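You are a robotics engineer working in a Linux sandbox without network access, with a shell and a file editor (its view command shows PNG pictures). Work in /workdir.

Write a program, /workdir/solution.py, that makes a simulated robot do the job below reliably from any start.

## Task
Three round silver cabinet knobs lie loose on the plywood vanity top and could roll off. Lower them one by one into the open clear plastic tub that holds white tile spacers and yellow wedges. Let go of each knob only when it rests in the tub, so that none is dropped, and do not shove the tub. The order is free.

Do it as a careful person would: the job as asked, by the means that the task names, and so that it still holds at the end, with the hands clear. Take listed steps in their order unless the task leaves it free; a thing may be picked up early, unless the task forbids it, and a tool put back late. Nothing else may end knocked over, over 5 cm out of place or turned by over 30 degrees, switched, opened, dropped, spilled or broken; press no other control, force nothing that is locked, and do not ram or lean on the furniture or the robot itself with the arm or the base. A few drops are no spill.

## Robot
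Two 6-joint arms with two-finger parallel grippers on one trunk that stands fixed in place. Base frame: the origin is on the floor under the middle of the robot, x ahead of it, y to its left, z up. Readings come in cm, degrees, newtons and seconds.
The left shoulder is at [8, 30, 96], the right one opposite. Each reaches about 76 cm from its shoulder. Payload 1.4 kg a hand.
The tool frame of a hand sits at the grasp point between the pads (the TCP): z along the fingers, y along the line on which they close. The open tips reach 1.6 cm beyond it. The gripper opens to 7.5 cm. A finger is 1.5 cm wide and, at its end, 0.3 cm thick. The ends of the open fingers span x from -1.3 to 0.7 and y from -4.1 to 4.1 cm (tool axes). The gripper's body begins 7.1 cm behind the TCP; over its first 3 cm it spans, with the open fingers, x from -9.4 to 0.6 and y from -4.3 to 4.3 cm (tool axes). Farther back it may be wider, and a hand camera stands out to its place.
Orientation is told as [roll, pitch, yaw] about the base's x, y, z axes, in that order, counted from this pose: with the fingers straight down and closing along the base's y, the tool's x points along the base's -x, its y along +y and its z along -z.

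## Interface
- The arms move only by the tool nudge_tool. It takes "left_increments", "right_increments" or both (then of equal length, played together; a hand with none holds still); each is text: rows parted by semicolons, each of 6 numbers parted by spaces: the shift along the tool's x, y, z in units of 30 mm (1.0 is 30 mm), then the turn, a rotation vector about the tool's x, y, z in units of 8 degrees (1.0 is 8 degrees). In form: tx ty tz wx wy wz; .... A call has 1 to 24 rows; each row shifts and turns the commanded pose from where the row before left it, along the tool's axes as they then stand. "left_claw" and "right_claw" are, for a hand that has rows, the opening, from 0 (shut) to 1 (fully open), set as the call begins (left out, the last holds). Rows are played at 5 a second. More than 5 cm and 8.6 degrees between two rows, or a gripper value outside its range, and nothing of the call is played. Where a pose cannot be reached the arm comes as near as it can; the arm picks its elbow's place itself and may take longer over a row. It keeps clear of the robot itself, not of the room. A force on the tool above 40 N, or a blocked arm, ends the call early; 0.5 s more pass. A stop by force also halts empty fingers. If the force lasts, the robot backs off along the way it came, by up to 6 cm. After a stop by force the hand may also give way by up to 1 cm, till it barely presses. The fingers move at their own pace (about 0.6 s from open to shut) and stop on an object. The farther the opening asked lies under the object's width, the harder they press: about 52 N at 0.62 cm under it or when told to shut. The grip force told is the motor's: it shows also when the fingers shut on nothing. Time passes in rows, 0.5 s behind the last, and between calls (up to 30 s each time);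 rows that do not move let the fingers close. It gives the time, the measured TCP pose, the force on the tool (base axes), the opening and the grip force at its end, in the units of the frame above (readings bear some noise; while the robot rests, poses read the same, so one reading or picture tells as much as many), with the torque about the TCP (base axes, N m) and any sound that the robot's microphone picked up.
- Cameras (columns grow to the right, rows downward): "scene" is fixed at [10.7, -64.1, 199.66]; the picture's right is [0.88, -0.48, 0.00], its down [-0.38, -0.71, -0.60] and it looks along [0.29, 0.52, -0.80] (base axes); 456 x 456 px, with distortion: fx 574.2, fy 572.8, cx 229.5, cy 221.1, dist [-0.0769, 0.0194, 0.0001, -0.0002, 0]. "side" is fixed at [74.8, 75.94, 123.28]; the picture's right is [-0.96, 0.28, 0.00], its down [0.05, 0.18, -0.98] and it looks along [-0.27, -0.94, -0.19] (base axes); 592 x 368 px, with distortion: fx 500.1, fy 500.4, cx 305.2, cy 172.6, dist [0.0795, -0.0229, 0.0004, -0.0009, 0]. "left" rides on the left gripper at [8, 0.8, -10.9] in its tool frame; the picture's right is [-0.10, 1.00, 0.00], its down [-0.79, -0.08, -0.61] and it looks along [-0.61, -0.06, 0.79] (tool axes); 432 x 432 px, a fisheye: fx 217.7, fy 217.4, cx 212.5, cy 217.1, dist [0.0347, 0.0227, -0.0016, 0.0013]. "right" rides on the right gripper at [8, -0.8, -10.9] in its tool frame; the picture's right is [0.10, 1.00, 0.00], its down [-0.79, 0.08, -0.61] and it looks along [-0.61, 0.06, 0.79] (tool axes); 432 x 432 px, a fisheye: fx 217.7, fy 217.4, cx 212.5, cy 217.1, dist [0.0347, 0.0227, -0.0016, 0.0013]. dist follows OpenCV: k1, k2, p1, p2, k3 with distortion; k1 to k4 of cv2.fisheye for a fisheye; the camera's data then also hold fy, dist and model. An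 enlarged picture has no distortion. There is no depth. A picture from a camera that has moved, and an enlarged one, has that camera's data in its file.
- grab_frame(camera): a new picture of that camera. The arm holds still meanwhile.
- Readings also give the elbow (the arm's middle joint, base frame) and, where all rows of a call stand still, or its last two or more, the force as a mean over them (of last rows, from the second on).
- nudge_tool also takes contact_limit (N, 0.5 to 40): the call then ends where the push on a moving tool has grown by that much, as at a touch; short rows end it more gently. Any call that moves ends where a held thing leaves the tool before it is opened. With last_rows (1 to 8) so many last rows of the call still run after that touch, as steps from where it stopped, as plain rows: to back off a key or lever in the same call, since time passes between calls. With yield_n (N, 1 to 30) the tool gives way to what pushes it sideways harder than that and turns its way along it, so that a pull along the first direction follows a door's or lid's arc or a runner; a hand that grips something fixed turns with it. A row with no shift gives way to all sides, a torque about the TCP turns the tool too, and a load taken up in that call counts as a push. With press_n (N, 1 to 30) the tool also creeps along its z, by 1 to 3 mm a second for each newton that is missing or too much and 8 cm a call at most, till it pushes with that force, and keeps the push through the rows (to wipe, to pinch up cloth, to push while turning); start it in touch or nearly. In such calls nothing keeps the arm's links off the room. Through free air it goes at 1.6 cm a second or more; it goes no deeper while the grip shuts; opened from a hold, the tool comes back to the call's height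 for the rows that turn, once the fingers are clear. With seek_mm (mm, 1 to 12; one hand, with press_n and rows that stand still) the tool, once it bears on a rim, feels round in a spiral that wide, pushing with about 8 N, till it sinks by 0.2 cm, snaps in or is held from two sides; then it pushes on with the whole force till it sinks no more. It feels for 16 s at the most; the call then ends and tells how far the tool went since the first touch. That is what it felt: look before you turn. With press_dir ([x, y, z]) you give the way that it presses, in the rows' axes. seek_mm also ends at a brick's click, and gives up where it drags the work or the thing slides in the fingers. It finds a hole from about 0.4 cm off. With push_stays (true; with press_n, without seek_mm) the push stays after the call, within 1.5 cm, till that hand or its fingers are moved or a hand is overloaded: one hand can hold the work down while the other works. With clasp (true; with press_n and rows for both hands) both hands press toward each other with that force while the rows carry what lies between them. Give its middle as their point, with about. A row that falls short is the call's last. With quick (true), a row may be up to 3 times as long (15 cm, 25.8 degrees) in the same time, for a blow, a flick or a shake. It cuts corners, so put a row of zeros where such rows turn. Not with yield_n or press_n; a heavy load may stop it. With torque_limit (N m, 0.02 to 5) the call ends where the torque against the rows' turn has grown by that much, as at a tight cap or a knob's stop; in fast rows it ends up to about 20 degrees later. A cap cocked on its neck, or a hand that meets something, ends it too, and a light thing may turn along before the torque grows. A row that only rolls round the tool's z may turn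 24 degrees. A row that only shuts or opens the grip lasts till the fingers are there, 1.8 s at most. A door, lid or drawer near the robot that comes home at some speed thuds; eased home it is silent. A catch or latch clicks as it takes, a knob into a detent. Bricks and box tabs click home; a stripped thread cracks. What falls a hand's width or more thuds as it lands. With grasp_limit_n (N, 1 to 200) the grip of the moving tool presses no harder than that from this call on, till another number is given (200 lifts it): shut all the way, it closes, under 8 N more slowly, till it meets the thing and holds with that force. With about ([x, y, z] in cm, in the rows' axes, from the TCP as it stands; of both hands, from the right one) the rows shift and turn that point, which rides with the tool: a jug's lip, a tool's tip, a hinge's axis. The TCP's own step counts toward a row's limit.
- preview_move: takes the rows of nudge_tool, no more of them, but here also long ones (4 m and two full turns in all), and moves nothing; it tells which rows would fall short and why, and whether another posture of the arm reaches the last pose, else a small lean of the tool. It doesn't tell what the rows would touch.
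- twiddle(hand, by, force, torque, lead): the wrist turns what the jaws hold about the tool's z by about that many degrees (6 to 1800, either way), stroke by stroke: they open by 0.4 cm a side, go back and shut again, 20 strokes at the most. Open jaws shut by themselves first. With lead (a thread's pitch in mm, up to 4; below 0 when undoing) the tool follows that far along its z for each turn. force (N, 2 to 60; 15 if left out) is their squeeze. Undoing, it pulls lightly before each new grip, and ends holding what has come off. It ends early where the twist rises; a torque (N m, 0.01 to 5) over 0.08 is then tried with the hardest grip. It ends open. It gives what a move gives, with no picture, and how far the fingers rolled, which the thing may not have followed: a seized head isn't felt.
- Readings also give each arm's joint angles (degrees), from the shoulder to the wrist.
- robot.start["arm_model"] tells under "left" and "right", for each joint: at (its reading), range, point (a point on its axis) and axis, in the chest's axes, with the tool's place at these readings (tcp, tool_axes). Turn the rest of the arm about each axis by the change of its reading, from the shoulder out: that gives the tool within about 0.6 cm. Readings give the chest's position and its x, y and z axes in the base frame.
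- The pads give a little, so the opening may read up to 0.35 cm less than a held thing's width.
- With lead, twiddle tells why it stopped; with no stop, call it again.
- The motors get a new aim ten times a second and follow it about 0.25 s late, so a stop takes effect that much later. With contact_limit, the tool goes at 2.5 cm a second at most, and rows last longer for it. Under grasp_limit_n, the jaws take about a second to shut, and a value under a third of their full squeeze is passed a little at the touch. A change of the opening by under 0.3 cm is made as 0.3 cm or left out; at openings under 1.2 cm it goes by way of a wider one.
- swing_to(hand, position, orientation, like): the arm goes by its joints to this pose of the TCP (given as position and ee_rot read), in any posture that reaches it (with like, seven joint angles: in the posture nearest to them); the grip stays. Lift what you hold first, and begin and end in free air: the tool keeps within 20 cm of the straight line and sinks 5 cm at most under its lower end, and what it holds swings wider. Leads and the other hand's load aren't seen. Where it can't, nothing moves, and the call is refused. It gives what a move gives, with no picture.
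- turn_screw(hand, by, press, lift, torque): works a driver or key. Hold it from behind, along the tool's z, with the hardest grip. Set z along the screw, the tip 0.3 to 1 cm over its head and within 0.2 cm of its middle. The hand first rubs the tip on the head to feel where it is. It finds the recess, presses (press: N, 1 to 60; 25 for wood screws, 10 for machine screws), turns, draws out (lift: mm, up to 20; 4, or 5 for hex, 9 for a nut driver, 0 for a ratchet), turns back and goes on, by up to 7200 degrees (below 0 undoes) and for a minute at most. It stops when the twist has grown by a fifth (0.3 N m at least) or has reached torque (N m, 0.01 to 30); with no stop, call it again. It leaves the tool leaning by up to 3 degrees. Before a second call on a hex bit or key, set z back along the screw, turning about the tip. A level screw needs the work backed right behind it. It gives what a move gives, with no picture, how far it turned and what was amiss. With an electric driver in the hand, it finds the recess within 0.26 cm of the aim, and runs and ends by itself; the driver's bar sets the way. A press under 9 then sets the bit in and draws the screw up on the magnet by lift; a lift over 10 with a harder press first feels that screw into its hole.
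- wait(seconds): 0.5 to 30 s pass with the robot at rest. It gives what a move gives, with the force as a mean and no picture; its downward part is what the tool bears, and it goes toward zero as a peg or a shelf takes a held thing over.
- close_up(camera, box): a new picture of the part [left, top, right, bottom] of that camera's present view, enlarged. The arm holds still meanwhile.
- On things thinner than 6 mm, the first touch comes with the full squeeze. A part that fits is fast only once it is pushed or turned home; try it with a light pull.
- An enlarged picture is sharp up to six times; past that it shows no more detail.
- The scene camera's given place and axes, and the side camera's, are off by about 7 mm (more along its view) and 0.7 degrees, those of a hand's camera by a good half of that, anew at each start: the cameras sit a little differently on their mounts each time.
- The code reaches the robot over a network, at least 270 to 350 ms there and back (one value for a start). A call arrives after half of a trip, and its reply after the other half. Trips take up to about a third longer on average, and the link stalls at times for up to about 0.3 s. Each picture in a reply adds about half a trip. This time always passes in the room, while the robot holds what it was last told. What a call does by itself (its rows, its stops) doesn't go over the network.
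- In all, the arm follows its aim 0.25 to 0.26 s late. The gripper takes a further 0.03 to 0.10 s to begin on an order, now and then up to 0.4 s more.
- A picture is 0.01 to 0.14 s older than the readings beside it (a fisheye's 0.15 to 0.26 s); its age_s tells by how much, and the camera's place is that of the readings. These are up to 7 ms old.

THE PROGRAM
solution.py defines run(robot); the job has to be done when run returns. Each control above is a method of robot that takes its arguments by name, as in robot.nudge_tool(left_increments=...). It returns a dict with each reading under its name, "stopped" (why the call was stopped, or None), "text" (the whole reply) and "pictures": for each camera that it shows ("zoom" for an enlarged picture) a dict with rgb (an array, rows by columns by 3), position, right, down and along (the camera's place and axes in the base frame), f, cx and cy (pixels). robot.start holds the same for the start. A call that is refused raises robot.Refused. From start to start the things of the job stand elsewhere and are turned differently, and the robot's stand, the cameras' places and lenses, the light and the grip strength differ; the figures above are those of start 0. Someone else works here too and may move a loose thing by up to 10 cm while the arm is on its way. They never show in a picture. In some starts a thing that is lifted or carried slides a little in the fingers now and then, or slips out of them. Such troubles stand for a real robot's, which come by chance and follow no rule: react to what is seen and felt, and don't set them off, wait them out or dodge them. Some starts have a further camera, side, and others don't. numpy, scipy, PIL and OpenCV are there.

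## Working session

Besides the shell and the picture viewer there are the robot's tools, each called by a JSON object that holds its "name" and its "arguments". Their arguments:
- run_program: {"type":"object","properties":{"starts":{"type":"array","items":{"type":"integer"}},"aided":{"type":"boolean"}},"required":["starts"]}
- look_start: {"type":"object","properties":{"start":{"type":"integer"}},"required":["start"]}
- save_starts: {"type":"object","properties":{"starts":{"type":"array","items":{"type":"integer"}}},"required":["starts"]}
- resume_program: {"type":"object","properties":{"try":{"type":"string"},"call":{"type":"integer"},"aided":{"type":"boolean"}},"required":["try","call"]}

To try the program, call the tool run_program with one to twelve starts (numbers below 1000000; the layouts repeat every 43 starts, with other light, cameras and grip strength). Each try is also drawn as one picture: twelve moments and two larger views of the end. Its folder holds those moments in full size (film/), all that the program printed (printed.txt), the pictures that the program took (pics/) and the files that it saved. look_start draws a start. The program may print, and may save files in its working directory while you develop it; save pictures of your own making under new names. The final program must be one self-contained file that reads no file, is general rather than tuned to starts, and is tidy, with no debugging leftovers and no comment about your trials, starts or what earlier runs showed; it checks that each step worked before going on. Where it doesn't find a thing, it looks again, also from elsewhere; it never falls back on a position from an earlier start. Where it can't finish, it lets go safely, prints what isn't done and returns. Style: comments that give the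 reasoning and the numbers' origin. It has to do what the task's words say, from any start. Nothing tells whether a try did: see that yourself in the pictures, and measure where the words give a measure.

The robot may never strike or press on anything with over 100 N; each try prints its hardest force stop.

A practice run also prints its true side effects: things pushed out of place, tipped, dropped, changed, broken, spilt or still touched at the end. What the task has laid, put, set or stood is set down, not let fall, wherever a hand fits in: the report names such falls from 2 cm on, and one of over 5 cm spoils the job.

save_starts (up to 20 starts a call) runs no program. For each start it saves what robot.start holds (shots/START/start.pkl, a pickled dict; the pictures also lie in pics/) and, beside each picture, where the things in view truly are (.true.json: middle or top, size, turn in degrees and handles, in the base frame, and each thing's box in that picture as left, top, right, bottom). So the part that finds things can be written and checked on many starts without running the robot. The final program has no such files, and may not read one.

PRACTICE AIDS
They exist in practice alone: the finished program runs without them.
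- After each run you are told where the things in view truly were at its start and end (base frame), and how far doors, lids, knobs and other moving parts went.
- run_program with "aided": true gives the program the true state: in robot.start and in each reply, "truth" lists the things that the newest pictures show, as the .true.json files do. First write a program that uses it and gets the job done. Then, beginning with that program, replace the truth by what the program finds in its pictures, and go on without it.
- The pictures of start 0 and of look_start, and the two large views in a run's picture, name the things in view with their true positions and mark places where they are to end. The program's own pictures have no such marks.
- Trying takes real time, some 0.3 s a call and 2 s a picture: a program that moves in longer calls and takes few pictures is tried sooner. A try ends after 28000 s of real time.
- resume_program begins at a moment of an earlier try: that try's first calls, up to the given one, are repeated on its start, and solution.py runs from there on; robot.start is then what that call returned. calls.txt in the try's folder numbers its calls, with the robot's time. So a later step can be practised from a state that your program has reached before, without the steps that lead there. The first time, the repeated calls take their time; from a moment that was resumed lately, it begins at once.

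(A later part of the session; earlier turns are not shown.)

```bash
cd /workdir; cat src/c_arm.py src/d_plan.py
```

```text
# ---------------------------------------------------------------------------------------- arms

SOFT_GRIP = 14  # N; if the pads miss the rim, a hard squeeze would shoot the knob away
FIRM_GRIP = 38  # N; the pads' corners alone hold the rim, so a jolt must not move it
SCENE_DOUBT = 3.5  # the scene camera's 7 mm and 0.7 degrees, some 130 cm away, plus the arm's own error
ARM_DOUBT = 1.5  # how far the arm's error changes from one posture to another
JOINT_MARGIN = 4  # degrees kept from the joints' stops
REACH_MARGIN = 0.5  # kept from full stretch, for the corrections that are still to come


class Setback(Exception):
    """A step did not work out; the job goes on from a fresh look."""


class Linkage:
    """An arm's joints in closed form: a turret, three hinges in one plane, a sideways swing and a roll."""

    JOINTS = [0, 1, 3, 4, 5, 6]  # the third of the seven that are told never moves

    def __init__(self, model, chest):
        axis, point = np.array(model["axis"]), np.array(model["point"]) + chest
        hand = Pose(chest + model["tcp"], np.transpose(model["tool_axes"])) @ Pose(TIP, SQUARE)
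        wrist = point[6] + axis[6] * ((point[5] - point[6]) @ axis[6])
        ahead = np.cross(axis[1], UP)
        self.base = point[0]
        self.shoulder = (point[1] - self.base) @ ahead, point[1][2]
        self.lengths = np.linalg.norm(np.diff([point[1], point[3], point[4], wrist], axis=0), axis=1)
        self.wrist = hand.local(wrist)
        self.limits = np.array(model["range"])[self.JOINTS].T + [[JOINT_MARGIN], [-JOINT_MARGIN]]
        swing_sign = -(axis[5] @ ahead) * (hand.axes[:, 0] @ ahead)
        self.signs = np.sign([axis[0] @ UP, 1, 1, 1, swing_sign, axis[6] @ hand.axes[:, 2]])
        self.zero = np.zeros(6)
        self.zero = np.array(model["at"])[self.JOINTS] - self.solve(Pose.stack([hand]))[0][0]

    def solve(self, hands):
        """For each pose: the joint angles, the reach to spare, and points along the forearm and wrist."""
        wrist = hands.place(self.wrist)
        x, y, z = np.moveaxis(hands.axes, -1, 0)
        ahead = unit((wrist - self.base) * [1, 1, 0])
        across = np.cross(UP, ahead)

        def along(pitch):
            return ahead * np.sin(pitch)[:, None] + UP * np.cos(pitch)[:, None]

        upper, fore, last = self.lengths
        pitch = np.arctan2(dot(z, ahead), z[:, 2]) % (2 * np.pi)
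        link = along(pitch)
        hinge = wrist - last * link
        out, up = dot(hinge - self.base, ahead) - self.shoulder[0], hinge[:, 2] - self.shoulder[1]
        span = np.hypot(out, up)
        bend = np.arccos(np.clip((span**2 - upper**2 - fore**2) / (2 * upper * fore), -1, 1))
        lift = np.arctan2(out, up) - np.arctan2(fore * np.sin(bend), upper + fore * np.cos(bend))
        swing_axis = np.cross(across, link)
        swing = np.arcsin(np.clip(dot(z, across), -1, 1))
        roll = np.arctan2(-dot(y, swing_axis), dot(x, swing_axis))
        angles = np.c_[np.arctan2(ahead[:, 1], ahead[:, 0]), lift, bend, pitch - lift - bend, swing, roll]
        points = [hinge - back * along(lift + bend) for back in (0, 4, 8, 12, 16)]
        points += [wrist - 4 * link, wrist - 6 * swing_axis, wrist - 6 * swing_axis - 3 * link]
        return np.degrees(angles) * self.signs + self.zero, upper + fore - span, np.stack(points, axis=1)

    def raised(self, hands, lift):
        """The poses lifted by the shoulder alone. Near full stretch a truly upright path would swing
        three joints by degrees for each centimetre, and their unequal lags make the hand jump."""
        ahead = unit((hands.place(self.wrist) - self.base) * [1, 1, 0])
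        pivot = (self.base + self.shoulder[0] * ahead) * [1, 1, 0] + self.shoulder[1] * UP
        out, up = dot(hands.at - pivot, ahead), hands.at[..., 2] - self.shoulder[1]
        angle = np.arcsin(np.clip((up + lift) / np.hypot(out, up), -1, 1)) - np.arctan2(up, out)
        return Pose(pivot, spun(np.cross(ahead, UP) * angle[..., None])) @ hands.moved(-pivot)

    def within_stretch(self, hands):
        """The poses, leaning by up to 4 degrees more where the arm would else be too short."""
        axes = hands.axes.copy()
        for _ in range(8):
            short = self.solve(Pose(hands.at, axes))[1] < 0.15
            axes[short] = axes[short] @ turned("Y", -0.5)
        return Pose(hands.at, axes)


def hand_balls(opening, held=None):
    """The hand and its load as rows of x, y, z and radius, from the robot's description and pictures."""
    z = np.linspace(0, -8.7, 13)
    near = np.interp(-z, [0, 2.9, 6.1, 8.7], [0, 0.25, 0.9, -0.1])
    far = np.interp(-z, [0, 4.1, 6.6], [-1.12, -4.9, -9.7])
    inner = np.full_like(z, opening / 2)
    outer = inner + np.interp(-z, [0, 2, 6.6], [0.3, 0.57, 2.2])
    edges = ((near, inner), (near, outer), (far, outer))
    fingers = [np.c_[x, side * y, z, 0 * z] for side in (1, -1) for x, y in edges]
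    corners = list(itertools.product([-0.1], [-4.3, 0, 4.3], [-8.7, -9.7, -10.7, -11.7], [0]))
    body = list(itertools.product([-8.7, -5.2, -1.7], [-2.9, 0, 2.9], [-10.2], [1.6]))
    motor = [(-5.1, 0, z, 3) for z in (-12.6, -15.1, -17.6)]
    camera = [(x, 0, -13.7, 0.8) for x in (-0.7, 0.8, 2.3, 3.8, 5.3)] + [(7.7, y, -12.9, 1.6) for y in (-0.8, 0.8)]
    load = [] if held is None else [[*held.place(KNOB_MIDDLE), KNOB_RADIUS]]
    return np.vstack(fingers + [corners, body, motor, camera] + load)


class Camera:
    """One of the robot's cameras, as it stands."""

    def __init__(self, robot, name):
        self.robot, self.name = robot, name
        self.lens = robot.start["pictures"][name]

    def take(self, shot):
        return View(shot())

    def whole_view(self):
        return View(self.lens)

    def look(self):
        return self.take(lambda: self.robot.grab_frame(camera=self.name)["pictures"][self.name])

    def close_up(self, point, radius):
        """An enlarged picture of what lies within the radius of the point."""
        view = self.whole_view()
        half = min(radius * view.scale(point), view.size.min() / 2 - 1)
        middle = np.clip(view.project(point), half, view.size - half)
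        box = [int(edge) for edge in (*(middle - half), *(middle + half))]
        return self.take(lambda: self.robot.close_up(camera=self.name, box=box)["pictures"]["zoom"])


class Arm(Camera):
    """An arm with its hand camera. Its poses are the motors' readings, corrected by what it has seen."""

    def __init__(self, robot, name):
        super().__init__(robot, name)
        self.linkage = Linkage(robot.start["arm_model"][name], np.array(robot.start["chest position"]))
        self.offset, self.twist, self.doubt = np.zeros(3), SQUARE, SCENE_DOUBT
        self.read(robot.start)
        self.command = self.reading
        self.told_mount = self.mount = self.reading.inverse() @ View(self.lens).pose
        self.held = None  # the pose in the hand of the knob that it grips
        # At the gate the hand is drawn back from the vanity; at home it is out of the scene camera's way too.
        self.gate, self.home = self.outstretched(15, 23, 6.5, 5), self.outstretched(60, 24, 6.5, 5)

    def outstretched(self, outwards, length, height, tilt):
        heading = outwards * np.sign(self.linkage.base[1])
        x, y, _ = self.linkage.base + turned("Z", heading) @ [length, 0, 0]
        return Pose([x, y, TOP + height], aimed(heading, tilt))

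    def read(self, reply):
        axes = Rotation.from_euler("xyz", reply[f"{self.name}_ee_rot"], degrees=True).as_matrix() @ DOWN
        self.reading = Pose(reply[f"{self.name}_position"] + axes @ TIP, axes)
        self.width = reply[f"{self.name}_gripper_width"]

    @property
    def hand(self):
        return Pose(self.reading.at + self.offset, self.reading.axes @ self.twist)

    @property
    def lead(self):
        """How far the command runs ahead of the soft joints."""
        return self.command.at - self.reading.at

    def as_read(self, hands):
        return Pose(hands.at - self.offset, hands.axes @ self.twist.T)

    def reaches(self, hands, margin=REACH_MARGIN):
        angles, spare, _ = self.linkage.solve(self.as_read(hands))
        low, high = self.linkage.limits
        off_own_arm = np.linalg.norm((hands.at - self.linkage.base)[:, :2], axis=1) > 19
        return off_own_arm & (spare > margin) & np.all((angles > low) & (angles < high), axis=1)

    def balls(self, hands, shape):
        """Middles and radii of balls that cover the hand, given as its shape, and the forearm."""
        links = self.linkage.solve(self.as_read(hands))[2] + self.offset
        return np.hstack([hands.place(shape[:, :3]), links]), np.r_[shape[:, 3], [4.0] * links.shape[1]]

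    def play(self, rows, **options):
        text = "; ".join(" ".join(f"{value:.5f}" for value in row) for row in rows)
        try:
            reply = self.robot.nudge_tool(**{f"{self.name}_increments": text}, **options)
        except self.robot.Refused as refusal:
            self.command = self.reading
            raise Setback(f"a move of the {self.name} arm was refused: {refusal}") from refusal
        self.read(reply)
        cut_short = reply["stopped"] or ("out of reach" in reply["text"] and "out of reach")
        if cut_short:
            self.command = self.reading
        # A knob is 1.6 cm wide at the least, and the pads give 0.35.
        if self.held is not None and (self.width < 0.9 or "left the tool" in str(cut_short)):
            self.held = None
            raise Setback("a knob slipped out of the fingers")
        if cut_short:
            raise Setback(f"the {self.name} arm stopped: {cut_short}")

    def drive(self, command, step):
        """Lead the command along a line, by a step and 4 degrees a row at most.

        Near full stretch a step swings the elbow so far that the joints' unequal lags would take the
        hand off the line, so there the rows are shorter: 2 degrees of the elbow count as a centimetre."""
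        fine = self.linkage.within_stretch(self.command.line_to(command, step / 8, 4 / 8))
        bends = np.abs(np.diff(self.linkage.solve(fine)[0][:, 2]))
        progress = np.r_[0, np.cumsum(np.maximum(bends / (2 * step), 1 / 8))]
        line = fine[np.unique(np.searchsorted(progress, np.linspace(0, progress[-1], math.ceil(progress[-1]) + 1)))]
        tcp = Pose.stack([self.command, *line[1:]]) @ Pose(-TIP, SQUARE)
        back = np.swapaxes(tcp.axes[:-1], 1, 2)
        shifts = (back @ np.diff(tcp.at, axis=0)[..., None])[..., 0]
        turns = Rotation.from_matrix(back @ tcp.axes[1:]).as_rotvec(degrees=True)
        self.command = line[-1]
        for rows in np.array_split(np.c_[shifts / 3, turns / 8], math.ceil(len(turns) / 24)):
            self.play(rows)

    def move(self, hand, step=1.0):
        """The command keeps its lead: upwards against the sag, and on short ways against friction too."""
        short = np.linalg.norm((hand.at - self.hand.at)[:2]) < 3
        command = self.as_read(hand).moved(short * self.lead * [1, 1, 0])
        self.drive(self.linkage.raised(command, max(self.lead[2], 0)), step)

    def shift(self, change):
        self.drive(self.linkage.raised(self.command.moved(change * [1, 1, 0]), change[2]), 0.5)

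    def settle(self, point, tolerance):
        """The soft joints stop short of the command, so lead it on until the hand is at the point."""
        for _ in range(5):
            error = point - self.hand.at
            # More than 2.5 cm of lead is no longer friction and sag: something is in the way.
            if np.linalg.norm(error) < tolerance or np.linalg.norm(self.lead + 0.8 * error) > 2.5:
                break
            self.shift(0.8 * error)

    def open(self, width):
        self.held = None
        self.play(np.zeros((2, 6)), **{f"{self.name}_claw": min(width / WIDEST, 1.0)})

    def shut(self, force):
        self.play(np.zeros((3, 6)), grasp_limit_n=force, **{f"{self.name}_claw": 0.0})

    def take(self, shot):
        """A picture is up to 0.26 s older than its camera's place, so it counts only once the arm rests."""
        for _ in range(4):
            picture, before = shot(), self.reading
            self.reading = View(picture).pose @ self.told_mount.inverse()
            if np.linalg.norm(self.reading.at - before.at) < 0.15:
                break
        return View(picture, self.hand @ self.mount)

    def whole_view(self):
        return View(self.lens, self.hand @ self.mount)

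    def find_fingers(self):
        """Measure the camera's place against the open fingertips; it is told up to 2 cm wrong."""
        shape = FingerShape(self.close_up(self.hand.place(FingerShape.middle), 5.5))
        fingers = shape.search([self.hand], 1.4, np.arange(0.88, 1.13, 0.02))[0]
        fingers, quality = shape.fit(fingers, (0.15, 0.1, 0.08), shift=1, tilt=0.01, turn=0.01)
        if quality < 0.4:  # 0.6 with all edges in sight, 0.15 by chance
            return False
        self.mount = fingers.inverse() @ shape.view.pose
        return True

    def learn(self, seen, expected=None):
        """Correct the hand's pose by a thing that rests on the vanity, and give the thing's own pose.

        The thing's height tells the hand's. If it stands, its slant tells the hand's slant. If it is
        expected at a place, the difference is put down to the hand, as far as that is in doubt; but
        a much greater one means that the thing has been moved."""
        if stands(seen):
            upright = spun(0.8 * np.cross(seen.axes[:, 2], UP))  # a part of it is the fit's own noise
            seen = seen.turned_about(self.hand.at, upright)
            self.twist = self.reading.axes.T @ upright @ self.hand.axes
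        thing = resting(seen)
        change = UP * (thing.at - seen.at)
        if expected is not None:
            aside = (expected.place(KNOB_MIDDLE) - thing.place(KNOB_MIDDLE)) * [1, 1, 0]
            if np.linalg.norm(aside) < self.doubt + 1:
                aside = limited(aside, self.doubt)
                thing, change, self.doubt = thing.moved(aside), change + aside, 0.0
        self.offset = self.offset + change
        return thing


# ---------------------------------------------------------------------------------------- planning

PICK_OPENING = 4.6  # 0.7 cm to spare on either side of a knob's head
PICK_HOVER = 6.0  # from this high the hand camera sees a knob well, and the fingers clear it by 3.5 cm
PICK_TILT = 40  # about what it takes to reach into the tub, so that the knob lands nearly level
RELEASE_OPENING = 3.8  # no wider, to keep off the tub's walls and the other knobs
RIM_HOVER = 3.0  # a knob crosses the tub's rim so high: the stretched arm sags by up to 1.4 cm
DIP = 3.0  # while it is drawn back, the joints' friction and lag let a hand sink so far below its line
KNOB_SPACING = 3.7  # between knobs in the tub: a head's width and a finger
BERTH = 2.7  # so far from the tub's lip and the box a knob can be lifted with a centimetre to spare
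ROOMY = 2.5  # more clearance than this is worth nothing more
TIGHT = 0.1  # and less than this is no way to go
STROKE = 3.0  # a pushed knob stays on the pad for so long

Plan = namedtuple("Plan", "hand hover score")
Push = namedtuple("Push", "axes way strokes score")


class Room:
    """What the hands have to keep clear of. The cloth and the mask are too low and far back to matter."""

    def __init__(self):
        self.tub = self.box = None
        self.loose = []  # knobs on the vanity
        self.stowed = []  # knobs in the tub, in its frame

    def inside_tub(self, points):
        """How far the points lie within the rim, seen from above."""
        if self.tub is None:
            return np.full(np.shape(points)[:-1], -np.inf)
        return -rounded_rectangle(self.tub.local(points)[..., :2], TUB_HALF, TUB_CORNER)

    def off_tub(self, points):
        return -self.inside_tub(points) - TUB_LIP

    def off_box(self, points):
        return rounded_rectangle(self.box.local(points)[..., :2], BOX_HALF, 0.5)

    def berth(self, point):
        """The shift that takes a point beside the tub or the box to where a hand can go straight up."""
        if self.tub is None or self.inside_tub(point) > 0:
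            return np.zeros(3)
        return way_out(self.off_tub, point, BERTH) + way_out(self.off_box, point, BERTH)

    def around(self, knob):
        """The room as it is taken to be when that knob is fetched.

        A knob that touches a wall leaves the fingers next to no room, and the errors of measurement
        would often leave none. So walls count as at least half a centimetre off the knob."""
        room, middle = copy.copy(self), knob.place(KNOB_WAIST)
        room.loose = [other for other in self.loose if other is not knob]
        wanted = KNOB_WIDTH / 2 + 0.5
        overhang = TUB_LIP - TUB_WALL + TUB_DRAFT * (TUB_HEIGHT - 1)
        room.tub = self.tub.moved(-way_out(self.off_tub, middle, wanted - overhang))
        room.box = self.box.moved(-way_out(self.off_box, middle, wanted))
        return room

    def clearance(self, arm, hands, shape):
        """For each pose, the smallest gap between the arm and anything else."""
        points, radii = arm.balls(hands, shape)
        height = points[..., 2] - TOP
        inside = self.inside_tub(points) - TUB_DRAFT * np.maximum(TUB_HEIGHT - height, 0)
        thickness = np.interp(TUB_HEIGHT - height - radii, [1, 2.5], [TUB_LIP, TUB_WALL])
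        # Down among the spacers the tub is solid.
        off_wall = np.maximum(np.where(height < SPACER_TOP / 2, -np.inf, inside), -inside - thickness)
        gaps = np.where(radii > 0, height, np.inf)  # the fingers are meant to come down to the top
        for aside, top in ((off_wall, TUB_HEIGHT), (self.off_box(points), BOX_HEIGHT)):
            gaps = np.minimum(gaps, np.hypot(np.maximum(aside, 0), np.maximum(height - top, 0)))
        # Brushing a knob does less harm than touching the tub or the box, so 1.2 cm less will do.
        for knob in self.loose + [self.tub @ knob for knob in self.stowed]:
            gaps = np.minimum(gaps, np.linalg.norm(points - knob.place(KNOB_MIDDLE), axis=-1) - KNOB_RADIUS + 1.2)
        return np.min(gaps - radii, axis=1)


def rate_descents(arm, room, hands, lift, shape, aside=0.0):
    """For each pose a hover above it, and the worth of the clearance on the way down; -inf if there is none."""
    hovers = arm.linkage.raised(hands, lift).moved(aside)
    usable = arm.reaches(hands) & arm.reaches(hovers)
    gaps = np.where(usable, ROOMY, -np.inf)
    for share in (0, 0.3, 0.65, 1):
        usable &= gaps > TIGHT
        if usable.any():
            on_the_way = hands[usable].towards(hovers[usable], share)
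            gaps[usable] = np.minimum(gaps[usable], room.clearance(arm, on_the_way, shape))
    # The hand's place is known to about 0.4 cm, so the first 0.7 cm of clearance count double.
    return hovers, np.where(gaps > TIGHT, np.minimum(gaps, 2 * gaps - 0.7), -np.inf)


def endwise(knob, axes=SQUARE):
    """Whether hands with these axes close more along the knob's axis than across it."""
    return np.abs(axes[..., 1] @ knob.axes[:, 2]) > 0.66


def grip_point(knob, axes=SQUARE):
    """Where the pads take a knob: across its rim, or by its two flat ends. Anywhere else it tapers, and slips."""
    return np.where(endwise(knob, axes)[..., None], knob.place(KNOB_WAIST), knob.place(KNOB_RIM))


def grip_pose(knob, axes):
    """The hand with the knob between its pads. The tips go down to the vanity, or 1 cm under the grip.

    Seen from the side a finger ends in a square corner; the knob goes to the middle of its width."""
    point = grip_point(knob, axes)
    depth = np.minimum(point[..., 2:] - TOP, 1.0)
    fingers = axes[..., 2]
    ahead = np.clip(depth / np.tan(2 * np.arccos(-fingers[..., 2:])), -0.3, 0.3)
    return Pose(point - depth * UP - ahead * unit(fingers * [1, 1, 0]), axes)


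def plan_pick(arm, room, knob, axes=None):
    """The best way for the arm to come down on a knob; with these axes, if any are given."""
    straight = bearing(knob.at - arm.linkage.base)
    turn, tilt = combinations(np.arange(-90, 91, 7.5), np.arange(10, 56, 2.5))
    costs = 0.005 * np.abs(turn) + 0.015 * np.abs(tilt - PICK_TILT) if axes is None else 0
    hands = grip_pose(knob, aimed(straight + turn, tilt) if axes is None else axes[None])
    aside = room.berth(knob.place(KNOB_WAIST))
    hovers, gaps = rate_descents(arm, room.around(knob), hands, PICK_HOVER, hand_balls(PICK_OPENING), aside)
    # Closing askew on a lying knob would spin it away.
    across = np.abs(hands.axes[:, :, 1] @ knob.axes[:, 2])
    along = np.abs(np.cross(hands.axes[:, :, 1], UP) @ knob.axes[:, 2])
    scores = gaps - costs - 6 * np.minimum(across, along) ** 2
    best = scores.argmax()
    return Plan(hands[best], hovers[best], scores[best])


def plan_lookout(arm, room, hover, backs):
    """A pose at one of these distances behind the hover, where the doubt in the hand's place can do no harm."""
    back, lift, turn = combinations(backs, [0, 3, 6], [0, -40, 40])
    away = turned("Z", turn) @ unit(hover.axes[:, 2] * [-1, -1, 0])
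    poses = Pose(hover.at + back[:, None] * away + np.outer(lift, UP), np.tile(hover.axes, (len(back), 1, 1)))
    gaps = room.clearance(arm, poses, hand_balls(arm.width, arm.held))
    enough = np.minimum(gaps, max(arm.doubt, ARM_DOUBT) + 0.7)
    return poses[np.argmax(np.where(arm.reaches(poses), enough, -np.inf))]


def plan_push(arm, taker, room, knob):
    """How the arm can slide a knob along the vanity, with the flat of a finger, to where the taker gets it."""
    side = np.sign(taker.linkage.base[1] - arm.linkage.base[1])
    rest = room.around(knob)
    # The front edge is not seen, but the box stands back from it, so its middle marks safe ground.
    nearest = min(knob.at[0] - 1, room.box.at[0] - 2)
    best = Push(None, None, 0, -np.inf)
    for heading in range(-45, 46, 15):
        way = side * turned("Z", heading)[:, 1]
        axes = aimed(heading, np.arange(15, 51, 5))
        gaps = np.full(len(axes), ROOMY)
        for strokes in range(7):
            pushed = knob.moved(strokes * STROKE * way)
            _, here = rate_descents(arm, rest, grip_pose(pushed, axes), PICK_HOVER, hand_balls(PICK_OPENING + 1))
            gaps = np.minimum(gaps, here)
            if pushed.at[0] < nearest or gaps.max() < best.score or np.isinf(gaps.max()):
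                break
            # The knob may stop a centimetre short.
            score = min(gaps.max(), plan_pick(taker, rest, pushed.moved(-way)).score) - 0.1 * strokes
            if strokes and score > best.score:
                best = Push(axes[gaps.argmax()], way, strokes, score)
    return best


def support_height(spots):
    """How high a knob first touches at spots in the tub's frame: on the highest point under its head."""
    under = turned("Z", np.arange(0, 360, 30)) @ [KNOB_WIDTH / 2, 0, 0]
    return fill_height(spots[..., None, :] + under).max(axis=-1)


def unsteadiness(spots):
    """How much a knob would upset the loose wedges, as a cost in cm of clearance.

    Neighbours slope opposite ways, so the steps between them grow towards the ends. A knob stands
    flat on a thick end, if it keeps off the edge. Over a thin end it pries the neighbours apart."""
    wedges = Pose.stack(wedge_poses())
    nearest = wedges[np.abs(spots[:, 1:2] - wedges.at[:, 1]).argmin(axis=1)]
    along, across, _ = np.einsum("ni,nij->jn", spots - nearest.at, nearest.axes)
    return 0.35 * along**2 * ((along < 0) | (np.abs(across) > 0.5))


# Spots on the wedges where a knob may be set down, in the tub's frame.
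SPOTS = np.stack(combinations(np.arange(-3.75, 3.8, 0.75), np.arange(-4.8, 4.9, 0.8), [0.0]), axis=-1)
SPOTS[:, 2] = support_height(SPOTS)


def plan_drops(arm, room, held, spots):
    """For each of the spots, the best way to set down a knob that is held so."""
    turn, tilt = combinations(np.arange(-50, 51, 10), np.arange(25, 68, 1.5))
    axes = aimed(bearing(room.tub.at - arm.linkage.base) + turn, tilt)
    knobs = Pose(np.zeros((len(axes), 3)), axes) @ held
    undersides = np.c_[knobs.place(KNOB_MIDDLE)[:, :2], lowest_point(knobs)]
    places = room.tub.place(spots)[:, None] - undersides
    hands = Pose(places.reshape(-1, 3), np.tile(axes, (len(spots), 1, 1)))
    lift = np.repeat(TUB_HEIGHT + RIM_HOVER - spots[:, 2], len(axes))
    hovers, gaps = rate_descents(arm, room, hands, lift, hand_balls(RELEASE_OPENING, held))
    # A knob that lands on an edge sinks flat when it is let go: the less of that, the better.
    slant = np.abs(np.degrees(np.arccos(np.clip(knobs.axes[:, 2, 2, None], -1, 1))) - KNOB_SLANTS).min(axis=1)
    # The last 1.5 cm of the arm's reach are the least steady.
    gaps -= 0.2 * np.clip(1.5 - arm.linkage.solve(arm.as_read(hands))[1], 0, 1)
    scores = gaps.reshape(len(spots), -1) - 0.003 * np.abs(turn) - 0.015 * slant - unsteadiness(spots)[:, None]
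    for knob in room.stowed:
        scores -= crowding(spots, knob.place(KNOB_MIDDLE))[:, None]
    best = np.arange(len(spots)) * len(axes) + scores.argmax(axis=1)
    return Plan(hands[best], hovers[best], scores.max(axis=1))


def crowding(one, other):
    return 1.5 * np.maximum(KNOB_SPACING - np.linalg.norm((one - other)[..., :2], axis=-1), 0)


def allot(ratings):
    """One of the SPOTS for each knob, given how each rates them, such that the worst off does best."""
    choices = combinations(*[np.argsort(-rating)[:60] for rating in ratings])
    scores = np.array([np.maximum(rating[spots], -9) for rating, spots in zip(ratings, choices)])
    worth = scores.min(axis=0) + 0.3 * scores.mean(axis=0)
    for one, other in itertools.combinations(choices, 2):
        worth -= crowding(SPOTS[one], SPOTS[other])
    return [spots[worth.argmax()] for spots in choices]


def plan_route(arm, room, goal):
    """Straight legs from the hand to the goal, by way of the gate or of poses above and behind the two."""
    start, shape = arm.hand, hand_balls(arm.width, arm.held)
    ends = Pose.stack([start, goal])
    lift, back, side, end = combinations([0, 2, 5, 9, 15], [0, 5, 10, 16, 22], [-6, 0, 6], [0, 1])
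    outward = unit((ends.at - arm.linkage.base) * [1, 1, 0])[end]
    lift = lift + ends.at[:, 2].max() - ends.at[end, 2]
    shifts = np.outer(lift, UP) - back[:, None] * outward + side[:, None] * np.cross(UP, outward)
    behind = Pose.stack([arm.gate, *ends[end].moved(shifts)])
    # Lifting by the shoulder alone takes no more reach than the end itself, however little that has to spare.
    lift, end = combinations([3, 6, 9, 12, 16, 22], [0, 1])
    above = arm.linkage.raised(ends[end], lift)
    vias = Pose.stack([*behind[arm.reaches(behind)], *above[arm.reaches(above, -1)]])
    usable = room.clearance(arm, vias, shape) > 1
    if arm.held is not None:  # a knob is not carried out over the floor
        usable &= vias.at[:, 0] > ends.at[:, 0].min() - 1
    nodes = Pose.stack([start, goal, *vias[usable]])
    wanted = 1.5 + max(arm.doubt, ARM_DOUBT)
    least = min(0.3, room.clearance(arm, ends, shape).min() - 0.1)
    spare = min(0.0, arm.linkage.solve(arm.as_read(ends))[1].min()) - 0.2

    def surcharge(one, other):
        leg = nodes[one].line_to(nodes[other], 1.0, 4)
        gaps = room.clearance(arm, leg, shape)
        if gaps.min() < least or not arm.reaches(leg, spare)[1:].all():
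            return np.inf
        stretch = np.linalg.norm((leg.at - arm.linkage.base)[:, :2], axis=1)
        sunk = leg.moved(-np.outer(np.clip(stretch[0] - stretch, 0, DIP), UP))
        return 2 * np.sum(np.maximum(wanted - np.minimum(gaps, room.clearance(arm, sunk, shape)), 0) ** 2)

    # Legs are costed by length and turn first, and for clearance only once the best route uses them.
    costs = 3 + np.linalg.norm(nodes.at[:, None] - nodes.at, axis=-1) + 0.1 * nodes[:, None].angle_to(nodes)
    checked = set()
    while True:
        totals, following = dijkstra(costs, indices=1, return_predecessors=True)
        if not np.isfinite(totals[0]):
            raise Setback(f"the {arm.name} arm has no clear way")
        route = [0]
        while route[-1] != 1:
            route.append(following[route[-1]])
        fresh = set(zip(route, route[1:])) - checked
        if not fresh:
            return nodes[route[1:]]
        for one, other in fresh:
            costs[other, one] += surcharge(one, other)
        checked |= fresh
```

```bash
cd /workdir; cat src/e_job.py
```

```text
# ---------------------------------------------------------------------------------------- the job

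KNOB_MATCH = 0.3  # a knob scores 0.4 to 0.65, the edges of other things up to 0.25
TUB_MATCH = 0.3  # 0.5 to 0.75 with all wedges in place; under 0.25 the fit may be a centimetre off
CREEP = 0.16  # three times the hand's scatter fore and aft; a touch of under 1 N slides it so far ahead
STALL = 1.6  # friction alone holds the hand up to 1 cm above its command
ROUNDS = 18  # three knobs, a push for each, and room for setbacks


def apart(one, other):
    return np.linalg.norm((one.place(KNOB_MIDDLE) - other.place(KNOB_MIDDLE))[:2])


def count_near(knob, others, distance):
    return sum(apart(knob, other) < distance for other in others)


def on_pads(knob, slack=0.0):
    """Whether a knob, given in the hand's frame, lies where the pads take it, or within the slack of that.

    A standing knob's rim is only 0.4 cm up, where the pads' corners are 0.5 cm wide."""
    x, y, z = grip_point(knob)
    return x < slack - 0.13 and z < slack + 0.03 and x > z - 1.0 and abs(y) < 0.45


def right_width(knob, width):
    """Closed on that knob, the fingers read up to 0.35 cm too little; on its taper, still less."""
    return (KNOB_PROFILE[-1, 1] if endwise(knob) else KNOB_WIDTH) - 0.45 < width < KNOB_WIDTH + 0.25


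class Job:
    def __init__(self, robot):
        self.scene = Camera(robot, "scene")
        self.arms = [Arm(robot, name) for name in ("left", "right")]
        self.room = Room()
        self.hidden = []  # the loose knobs that only a hand camera has seen
        self.visits = []  # the knobs that an arm has gone for, where they stood then
        self.misses = []  # those of them that it did not find there
        self.origin = None  # a pose above where the knob in hand was taken from

    @property
    def missing(self):
        return max(KNOB_COUNT - len(self.room.stowed) - len(self.room.loose), 0)

    def run(self):
        for _ in range(ROUNDS):
            try:
                if self.room.box is None:
                    self.park()
                self.survey()
                arm, knob, push = self.choose()
                if arm is None:
                    break
                self.visits.append(copy.copy(knob))
                if push:
                    self.push(arm, knob, push)
                else:
                    self.pick(arm, knob)
                    self.stow(arm)
            except Setback as setback:
                print(f"Setback: {setback}.")
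            finally:
                for arm in self.arms:
                    self.withdraw(arm)
        self.report()

    def report(self):
        print(f"{len(self.room.stowed)} of {KNOB_COUNT} knobs were set down in the tub.")
        for knob in self.room.loose:
            print(f"Not done: a knob is still on the vanity, at x {knob.at[0]:.0f}, y {knob.at[1]:.0f}.")
        if self.room.tub is None:
            print("Not done: the tub was not found.")
        elif self.missing:
            print("Not done: a knob is neither set down nor on the vanity. If it slipped, it may lie in the tub.")

    # Moving

    def park(self):
        for arm in self.arms:
            measured = arm.find_fingers()
            # The hands start just in front of the vanity's edge and below it, so they rise first.
            for via in (arm.hand.moved(UP * (arm.gate.at - arm.hand.at)), arm.gate, arm.home):
                arm.move(via, step=3)
            if not measured:
                arm.find_fingers()
            note("mount", arm.name, measured, arm.mount.at - arm.told_mount.at)

    def travel(self, arm, goal):
        for via in plan_route(arm, self.room, goal):
            note("via", arm.name, via)
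            arm.doubt = max(arm.doubt, min(ARM_DOUBT, arm.doubt + 0.1 * np.linalg.norm(via.at - arm.hand.at)))
            arm.move(via, step=3 if arm.held is None else 2)
            arm.settle(via.at, 0.8)

    def rise(self, arm, height):
        """Up, and away from a wall next to them, until the fingers and their load are so high over the vanity."""
        bottom = arm.hand.at[2] if arm.held is None else min(arm.hand.at[2], lowest_point(arm.hand @ arm.held))
        if bottom < TOP + height - 0.5:
            goal = arm.linkage.raised(arm.hand, TOP + height - bottom).moved(self.room.berth(arm.hand.at))
            arm.move(goal)
            arm.settle(goal.at, 0.8)

    def get_clear(self, arm):
        in_tub = self.room.inside_tub(arm.hand.at) > -2.5 and arm.hand.at[2] > TOP + 1
        self.rise(arm, TUB_HEIGHT + RIM_HOVER if in_tub else PICK_HOVER)

    def go_back(self, arm):
        """Carry the held knob to above where it came from."""
        if np.linalg.norm((arm.hand.at - self.origin.at)[:2]) > 3:
            self.get_clear(arm)
            self.travel(arm, self.origin)

    def withdraw(self, arm):
        """Take the arm home. A knob that it still holds is first put down where it came from, or else right below."""
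        for may_carry in (True, True, False):
            try:
                if arm.held is not None and may_carry:
                    self.go_back(arm)
                if arm.held is not None:
                    self.set_back(arm)
                if self.room.box is not None and np.linalg.norm(arm.hand.at - arm.home.at) > 6:
                    self.get_clear(arm)
                    self.travel(arm, arm.home)
                return
            except Setback as setback:
                print(f"Setback: {setback}.")

    # Finding things from afar

    def survey(self):
        """Find the box, the tub and the loose knobs; with the hand cameras what the scene camera lacks."""
        view = self.scene.look()
        rough, _ = find_box(view)
        box, quality = find_box(self.scene.close_up(rough.at + BOX_HEIGHT * UP, 14))
        if self.room.box is None or quality > 0.5:  # 0.7 to 0.9 with the whole lid in sight
            self.room.box = box
        note("box", box, quality)
        self.find_tub(self.scene, view)
        earlier, self.room.loose = self.room.loose, []
        self.find_knobs(self.scene, view)
        # A knob that the scene camera doesn't show stays on the list until a hand finds it gone.
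        self.hidden = [knob for knob in earlier if not count_near(knob, self.room.loose, 4.5)][: self.missing]
        self.room.loose += self.hidden
        for outwards, arm in itertools.product((-25, 10), self.arms):
            if self.room.tub is not None and not self.missing:
                return
            self.look_around(arm, outwards)

    def look_around(self, arm, outwards):
        """From high above the front edge, with the fingers out of its way, a hand camera sees all the top."""
        try:
            self.travel(arm, arm.outstretched(outwards, 36, 27, 46))
            view = arm.look()
            if self.room.tub is None:
                self.find_tub(arm, view)
            self.hidden += self.find_knobs(arm, view)
        except Setback as setback:
            print(f"Setback: {setback}.")
        self.withdraw(arm)

    def find_tub(self, camera, view):
        known = self.room.tub
        guesses = guess_tub(view, known)
        if not guesses:
            return False
        near = camera.close_up(guesses[0].place(TubShape.middle), 11)
        tub, quality = match_tub(near, guesses, self.room.stowed, tilt=0.7)
        tub = on_vanity(near, tub, TubShape.middle)
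        note("tub", camera.name, tub, quality)
        # Knobs shift and hide the wedges, so the first sight holds unless the tub has clearly been moved.
        if known is None or not tub_stayed(view, known) or (quality > 0.4 and tub.angle_to(known) > 12):
            self.room.tub = tub
        return True

    def find_knobs(self, camera, view):
        """Check knob-like blobs in close-ups until no knob is missing; gives the new ones."""
        found = []
        guesses = [guess for guess in knob_candidates(view) if self.room.inside_tub(guess.at) < 0]
        for rank, guess in enumerate(guesses):
            # Even with all knobs in the tub, the likeliest blob is checked.
            if rank and not self.missing:
                break
            # A knob that has rolled up to the tub mirrors it and merges with it, so it ranks and scores lower.
            beside_tub = self.room.off_tub(guess.at) < BERTH
            if rank >= 10 and not beside_tub:
                continue
            near = camera.close_up(guess.place(KNOB_MIDDLE), 7)
            if camera is self.scene:
                knob, quality = match_knob(near, attitudes(guess), 1.2)
                knob = on_vanity(near, knob, KNOB_MIDDLE)
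            else:  # the hand's slant is in doubt, so the knob's size tells the range better
                knob, quality = match_knob(near, attitudes(guess), 1.2, (0.88, 1.0, 1.12))
                knob = resting(knob)
            note("candidate", camera.name, knob, quality)
            matches = quality > KNOB_MATCH + (-0.03 if beside_tub else 0.03)
            known = count_near(knob, self.room.loose, 2.5 if camera is self.scene else 5)
            refuted = count_near(knob, self.misses, 1.5) >= 2
            if matches and not known and not refuted and self.room.inside_tub(knob.place(KNOB_WAIST)) < 0:
                self.room.loose.append(knob)
                found.append(knob)
        return found

    # Deciding

    def ways(self):
        """For each loose knob: the arms and pushes that may serve, with their ratings of the spots."""
        model = Pose.standing(0, 0)
        held = grip_pose(model, aimed(0, PICK_TILT)).inverse() @ model
        drops = {arm: plan_drops(arm, self.room, held, SPOTS).score for arm in self.arms}

        def rating(score, taker):
            # Near a knob the hand knows the box and the tub only through the scene camera: 0.4 cm less well.
            return np.minimum(score - 0.4, drops[taker]) + 0.1 * (score - ROOMY)

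        for knob in self.room.loose:
            ways = [(arm, None, rating(plan_pick(arm, self.room, knob).score, arm)) for arm in self.arms]
            if max(way[2].max() for way in ways) < 0.6:
                for arm, taker in itertools.permutations(self.arms):
                    push = plan_push(arm, taker, self.room, knob)
                    ways.append((arm, push, rating(push.score, taker) - 0.2))
            note("ways", knob, [(way[0].name, way[1] and way[1].strokes, round(float(way[2].max()), 2)) for way in ways])
            if any(np.isfinite(way[2].max()) for way in ways):
                yield knob, ways

    def choose(self):
        """The next arm and knob, and the push if that knob first has to be brought into reach."""
        tasks = list(self.ways()) if self.room.tub is not None and self.room.loose else []
        if not tasks:
            return None, None, None
        tasks = tasks[:KNOB_COUNT]
        spots = allot([np.max([way[2] for way in ways], axis=0) for _, ways in tasks])
        choices = []
        for (knob, ways), spot in zip(tasks, spots):
            arm, push, _ = max(ways, key=lambda way: (way[2][spot], way[2].max()))
            # A knob that gave trouble waits, and far spots come first, so that no hand reaches over a knob.
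            tries = count_near(knob, self.visits, 2)
            reach = np.linalg.norm(self.room.tub.place(SPOTS[spot]) - arm.linkage.base)
            note("task", knob, arm.name, push and push.strokes, SPOTS[spot], tries, reach)
            choices.append(((-tries, push is not None, reach), (arm, knob, push)))
        return max(choices, key=lambda choice: choice[0])[1]

    # Taking a knob

    def match_near(self, arm, knob, reach):
        view = arm.close_up(knob.place(KNOB_MIDDLE), 2.2 + reach)
        seen, quality = match_knob(view, [knob], reach, 1 + np.linspace(-0.12, 0.12, 5))
        if quality < KNOB_MATCH + 0.05:
            # It may have rolled or toppled. Among so many guesses, chance matches score a little higher.
            other, score = match_knob(view, attitudes(knob), reach, (0.92, 1.0, 1.08))
            note("other", other, score, quality)
            seen, quality = max((seen, quality), (other, score - 0.05), key=by_score)
        note("sight", arm.name, seen, quality, arm.hand)
        if quality < KNOB_MATCH:
            self.miss(arm, knob)
        return seen

    def miss(self, arm, knob):
        arm.doubt = SCENE_DOUBT  # the hand may as well be out of place as the knob
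        self.room.loose.remove(knob)
        self.misses.append(self.visits[-1])
        raise Setback("the knob is not where it was")

    def sight_knob(self, arm, knob, reach):
        """Look at a knob on the vanity, and correct its pose and the hand's height and slant."""
        seen = self.match_near(arm, knob, reach)
        if self.room.inside_tub(seen.place(KNOB_WAIST)) > 1 + arm.doubt:  # it shows through the wall
            self.miss(arm, knob)
        found = arm.learn(seen)
        knob.at, knob.axes = found.at, found.axes

    def align_with_scene(self, arm, knob):
        """Find the hand's error by a knob that the scene camera has placed, or by the tub if that is near."""
        by_tub = self.room.off_tub(knob.at) < BERTH + 1 and self.sight_tub(arm)
        if knob in self.hidden:
            return
        seen = self.match_near(arm, knob, arm.doubt + 2 * by_tub + 1)
        nearest = min(self.room.loose, key=lambda other: apart(other, seen))
        if by_tub:
            # Seen flat through the wall, the wedges' range is a centimetre in doubt: the smaller gap holds.
            if self.room.off_tub(seen.place(KNOB_WAIST)) < self.room.off_tub(nearest.place(KNOB_WAIST)):
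                return
            arm.doubt = ARM_DOUBT
        if apart(nearest, seen) > 2 and count_near(knob, self.visits, 1) == 1:
            # So great an error may as well be a knob that has been moved since.
            if match_knob(self.scene.close_up(nearest.place(KNOB_MIDDLE), 7), [nearest], 0.5)[1] < KNOB_MATCH:
                raise Setback("the knob may have been moved")
        arm.learn(seen, nearest)
        note("learnt", arm.offset, np.degrees(Rotation.from_matrix(arm.twist).as_rotvec()))
        for other in self.arms:
            if other.doubt == SCENE_DOUBT:
                other.offset, other.doubt = arm.offset * [1, 1, 0], 2.5

    def plan_pick(self, arm, knob, axes):
        plan = plan_pick(arm, self.room, knob, axes)
        note("pick", arm.name, plan.hand, plan.score)
        if not np.isfinite(plan.score):
            raise Setback("the knob is out of this arm's reach after all")
        return plan

    def approach(self, arm, knob, axes=None):
        """Bring the open fingers down on either side of the knob."""
        arm.open(PICK_OPENING)
        hover = self.plan_pick(arm, knob, axes).hover
        lookout = plan_lookout(arm, self.room, hover, (0, 3, 6, 9))
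        if not np.allclose(lookout.at, hover.at):
            self.travel(arm, lookout)
            self.align_with_scene(arm, knob)
        for attempt in range(3):
            plan = self.plan_pick(arm, knob, axes)
            if attempt and np.linalg.norm(plan.hover.at - arm.hand.at) < 3 and plan.hover.angle_to(arm.hand) < 10:
                break
            self.travel(arm, plan.hover)
            if attempt == 0:
                self.align_with_scene(arm, knob)
            self.sight_knob(arm, knob, arm.doubt + 2.5)
        # At half the height the tips are still above the knob, and its place is seen to a millimetre.
        self.hover_over(arm, knob, grip_pose(knob, plan.hand.axes).towards(plan.hover, 0.5))
        self.straddle(arm, knob, plan.hand.axes)

    def hover_over(self, arm, knob, goal):
        arm.move(goal)
        arm.settle(np.r_[goal.at[:2], arm.hand.at[2]], 0.25)
        self.sight_knob(arm, knob, 1.2)

    def straddle(self, arm, knob, axes):
        """Set the fingertips down beside the knob. They don't slide on the vanity, so they aim from above it."""
        for _ in range(4):
            self.hover_over(arm, knob, arm.linkage.raised(grip_pose(knob, axes), 1.2))
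            goal = grip_pose(knob, axes)
            arm.move(goal)
            arm.settle(goal.at, 0.22)
            self.sight_knob(arm, knob, 1.0)
            note("rim", grip_point(arm.hand.inverse() @ knob), arm.hand.at - grip_pose(knob, axes).at, arm.lead)
            if on_pads(arm.hand.inverse() @ knob):
                return
        raise Setback("the fingers did not get round the knob")

    def push(self, arm, knob, push):
        self.approach(arm, knob, push.axes)
        for stroke in range(push.strokes):
            if stroke:
                self.straddle(arm, knob, push.axes)
            arm.settle(arm.hand.at + 0.25 * UP, 0.15)  # or the fingertips would stick on the vanity
            touch = arm.hand.at + (PICK_OPENING - KNOB_WIDTH) / 2 * push.way
            goal = touch + STROKE * push.way
            arm.shift(goal - arm.hand.at)
            arm.settle(goal, 0.5)
            knob.at = knob.at + max((arm.hand.at - touch) @ push.way, 0) * push.way
            self.sight_knob(arm, knob, 1.8)
        arm.move(grip_pose(knob, push.axes))

    def sight_held(self, arm):
        """Measure how the knob sits in the fingers; it may have slid, swung square to the pads, or rolled."""
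        knob, closing = arm.hand @ arm.held, arm.hand.axes[:, 1]
        likely = [np.zeros(3)]
        if endwise(arm.held):
            likely.append(np.cross(knob.axes[:, 2], closing) * np.sign(knob.axes[:, 2] @ closing))
        # Its rings look alike, so a roll (by 0.3 radians here) is believed only where nothing else matches.
        rolls = [0.3 * side * axis for axis in (closing, np.cross(closing, UP)) for side in (1, -1)]
        view = arm.close_up(knob.place(KNOB_MIDDLE), 3.2)
        for turns in (likely, rolls):
            guesses = [knob.turned_about(grip_point(knob, arm.hand.axes), spun(turn)) for turn in turns]
            seen, quality = match_knob(view, guesses, 0.8, (0.95, 1.0, 1.05))
            held = arm.hand.inverse() @ seen
            note("held", grip_point(held), np.degrees(np.arccos(seen.axes[:, 2] @ knob.axes[:, 2])), quality, arm.width)
            # The fingers hide part of the outline, so less of a match will do if it lies midway between them.
            if quality > 0.8 * KNOB_MATCH and abs(grip_point(held)[1]) < 0.3:
                arm.held = held
                return

    def pick(self, arm, knob):
        self.approach(arm, knob)
        arm.shut(SOFT_GRIP)
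        note("shut", arm.width)
        # The pads give 0.05 cm more under the firm grip. More than that, and a low rim is creeping off them.
        least = arm.width - 0.09 if stands(knob) else 0

        def holds(held):
            return arm.width > least and right_width(held, arm.width)

        if holds(arm.hand.inverse() @ knob):
            arm.shut(FIRM_GRIP)
            note("shut", arm.width)
        if not holds(arm.hand.inverse() @ knob):
            arm.open(PICK_OPENING)
            raise Setback("the fingers did not close squarely on the knob")
        arm.held = arm.hand.inverse() @ knob
        self.origin = arm.linkage.raised(arm.hand, 5).moved(self.room.berth(arm.hand.at))
        self.room.loose.remove(knob)
        self.rise(arm, 2)
        self.sight_held(arm)
        if not holds(arm.held) or not on_pads(arm.held, 0.15):
            raise Setback("the grip was too poor to carry the knob")

    # Setting it down

    def descend(self, arm, floor):
        """Lower the held knob until it bears on something, and tell its height over the floor then.

        The force readings are too coarse to feel a touch, and the stretched arm wavers up and down by
        half a centimetre. But fore and aft it is steady, until a touch bends the soft wrist."""
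        ahead = unit(arm.hand.axes[:, 2] * [1, 1, 0])
        leads = []
        while True:
            gap = lowest_point(arm.hand @ arm.held) - floor
            leads.append(arm.lead @ ahead)
            creep = np.median(leads) - leads[-1]
            note("lower", arm.hand.at, arm.lead, gap, creep)
            if gap < -2:  # deeper than the spacers give
                return np.inf
            # Where no touch is expected yet it takes a clearer sign, and where one is overdue a fainter one.
            if creep > CREEP * np.interp(gap, [-0.2, 0.6], [0.4, 1.6]) or arm.lead[2] < -STALL:
                return gap
            arm.shift(-np.clip(gap / 3, 0.2, 1.0) * UP)

    def set_back(self, arm):
        """Put the held knob down on the vanity, straight below."""
        self.descend(arm, TOP)
        self.room.loose.append(resting(arm.hand @ arm.held))
        arm.open(PICK_OPENING)

    def sight_tub(self, arm):
        """Correct the hand's pose by the wedges, if they are seen well enough where they are expected."""
        slant = 1.5 + arm.doubt  # the hand's slant is off by about a degree more for each cm of doubt
        seen, quality = match_tub(arm.look(), [self.room.tub], self.room.stowed, slant)
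        note("tub sight", seen, quality, self.room.tub, arm.hand, arm.doubt)
        reach = arm.doubt + 0.9  # the last sight may have been that much off too
        likely = np.linalg.norm(seen.at - self.room.tub.at) < reach and seen.angle_to(resting(seen)) < 2.5 * slant
        if quality < TUB_MATCH or not likely:
            return False
        arm.doubt = reach
        self.room.tub = arm.learn(seen, self.room.tub)
        note("learnt", arm.offset, np.degrees(Rotation.from_matrix(arm.twist).as_rotvec()))
        return True

    def choose_spot(self, arm, barred):
        rating = plan_drops(arm, self.room, arm.held, SPOTS).score
        for spot in barred:
            rating = rating - 0.5 * crowding(SPOTS, spot)
        others = [np.max([way[2] for way in ways], axis=0) for _, ways in self.ways()]
        if others:  # a knob that is set down near the arm would be in the way of the later ones
            reach = np.linalg.norm(self.room.tub.place(SPOTS) - arm.linkage.base, axis=1)
            rating = rating + 0.03 * (reach - reach.mean())
        if not np.isfinite(rating.max()):
            raise Setback("no spot in the tub is in reach")
        return SPOTS[allot([rating] + others[: KNOB_COUNT - 1])[0]]

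    def plan_drop(self, arm, spot):
        """The best way to set the held knob down at the spot or next to it, and the height of its support."""
        near = SPOTS[np.linalg.norm((SPOTS - spot)[:, :2], axis=1) < 1.1]
        plans = plan_drops(arm, self.room, arm.held, near)
        best = np.argmax(plans.score - 0.8 * np.linalg.norm(near - spot, axis=1))
        note("drop", near[best], plans.hand[best], plans.hover[best], plans.score[best])
        if not np.isfinite(plans.score[best]):
            raise Setback("the spot in the tub is out of reach after all")
        return plans.hand[best], plans.hover[best], TOP + near[best][2]

    def look_into_tub(self, arm, spot):
        """Right above the tub the camera looks past the wedges, so the hand first looks from short of it."""
        _, hover, _ = self.plan_drop(arm, spot)
        self.travel(arm, plan_lookout(arm, self.room, hover, (8, 6, 4, 0)))
        self.sight_held(arm)
        return self.sight_tub(arm)

    def lower_into_tub(self, arm, spot, tolerance):
        for attempt in range(3):
            goal, hover, floor = self.plan_drop(arm, spot)
            if attempt and np.linalg.norm(hover.at - arm.hand.at) < 1.5 and hover.angle_to(arm.hand) < 12:
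                break
            self.travel(arm, hover)
            self.sight_tub(arm)
        for share in (0.9, 0.6, 0.35):
            via = goal.towards(hover, share)
            arm.move(via, step=0.7)
            arm.settle(np.r_[via.at[:2], arm.hand.at[2]], 0.25)
            if share < 0.9:
                self.sight_tub(arm)
        self.sight_held(arm)
        if self.descend(arm, floor) > tolerance:
            raise Setback("the knob did not come to rest on the wedges")

    def stow(self, arm):
        barred = []
        # The touch comes within 0.4 cm of the expected height, unless the wedges have been shifted.
        for tolerance in (0.4, 0.55, 0.7, 0.85):
            try:
                barred.append(self.choose_spot(arm, barred))
                if self.look_into_tub(arm, barred[-1]):
                    barred[-1] = self.choose_spot(arm, barred[:-1])  # the hand's error is known better now
                elif len(barred) == 1 and not tub_stayed(self.scene.look(), self.room.tub):
                    raise Setback("the tub is not seen where it was")
                self.lower_into_tub(arm, barred[-1], tolerance)
                break
            except Setback as setback:
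                if arm.held is None:
                    raise
                print(f"Setback: {setback}.")
            # Back where the knob came from, the arm is out of the cameras' way.
            self.go_back(arm)
            tub = self.room.tub
            if not self.find_tub(self.scene, self.scene.look()):
                self.find_tub(arm, arm.look())
            if self.room.tub is not tub:
                barred = []
        else:
            raise Setback("the knob could not be set down in the tub")
        knob = arm.hand @ arm.held
        arm.open(RELEASE_OPENING)
        self.room.stowed.append(self.room.tub.inverse() @ knob)
        self.get_clear(arm)
        self.sight_stowed(arm, knob)
        note("look", self.scene.close_up(self.room.tub.at, 11) and 0)

    def sight_stowed(self, arm, knob):
        """See where the knob just released has settled, so that the next ones keep off it."""
        level = UP * (lowest_point(knob) - TOP)
        guesses = [guess.moved(level) for guess in attitudes(knob)]
        seen, quality = match_knob(arm.close_up(knob.place(KNOB_MIDDLE), 4), guesses, 1.2, (0.95, 1.0, 1.05))
        note("stowed", knob, seen, quality)
        if quality > KNOB_MATCH and apart(seen, knob) < 2.5:
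            self.room.stowed[-1] = self.room.tub.inverse() @ seen


def run(robot):
    Job(robot).run()
```

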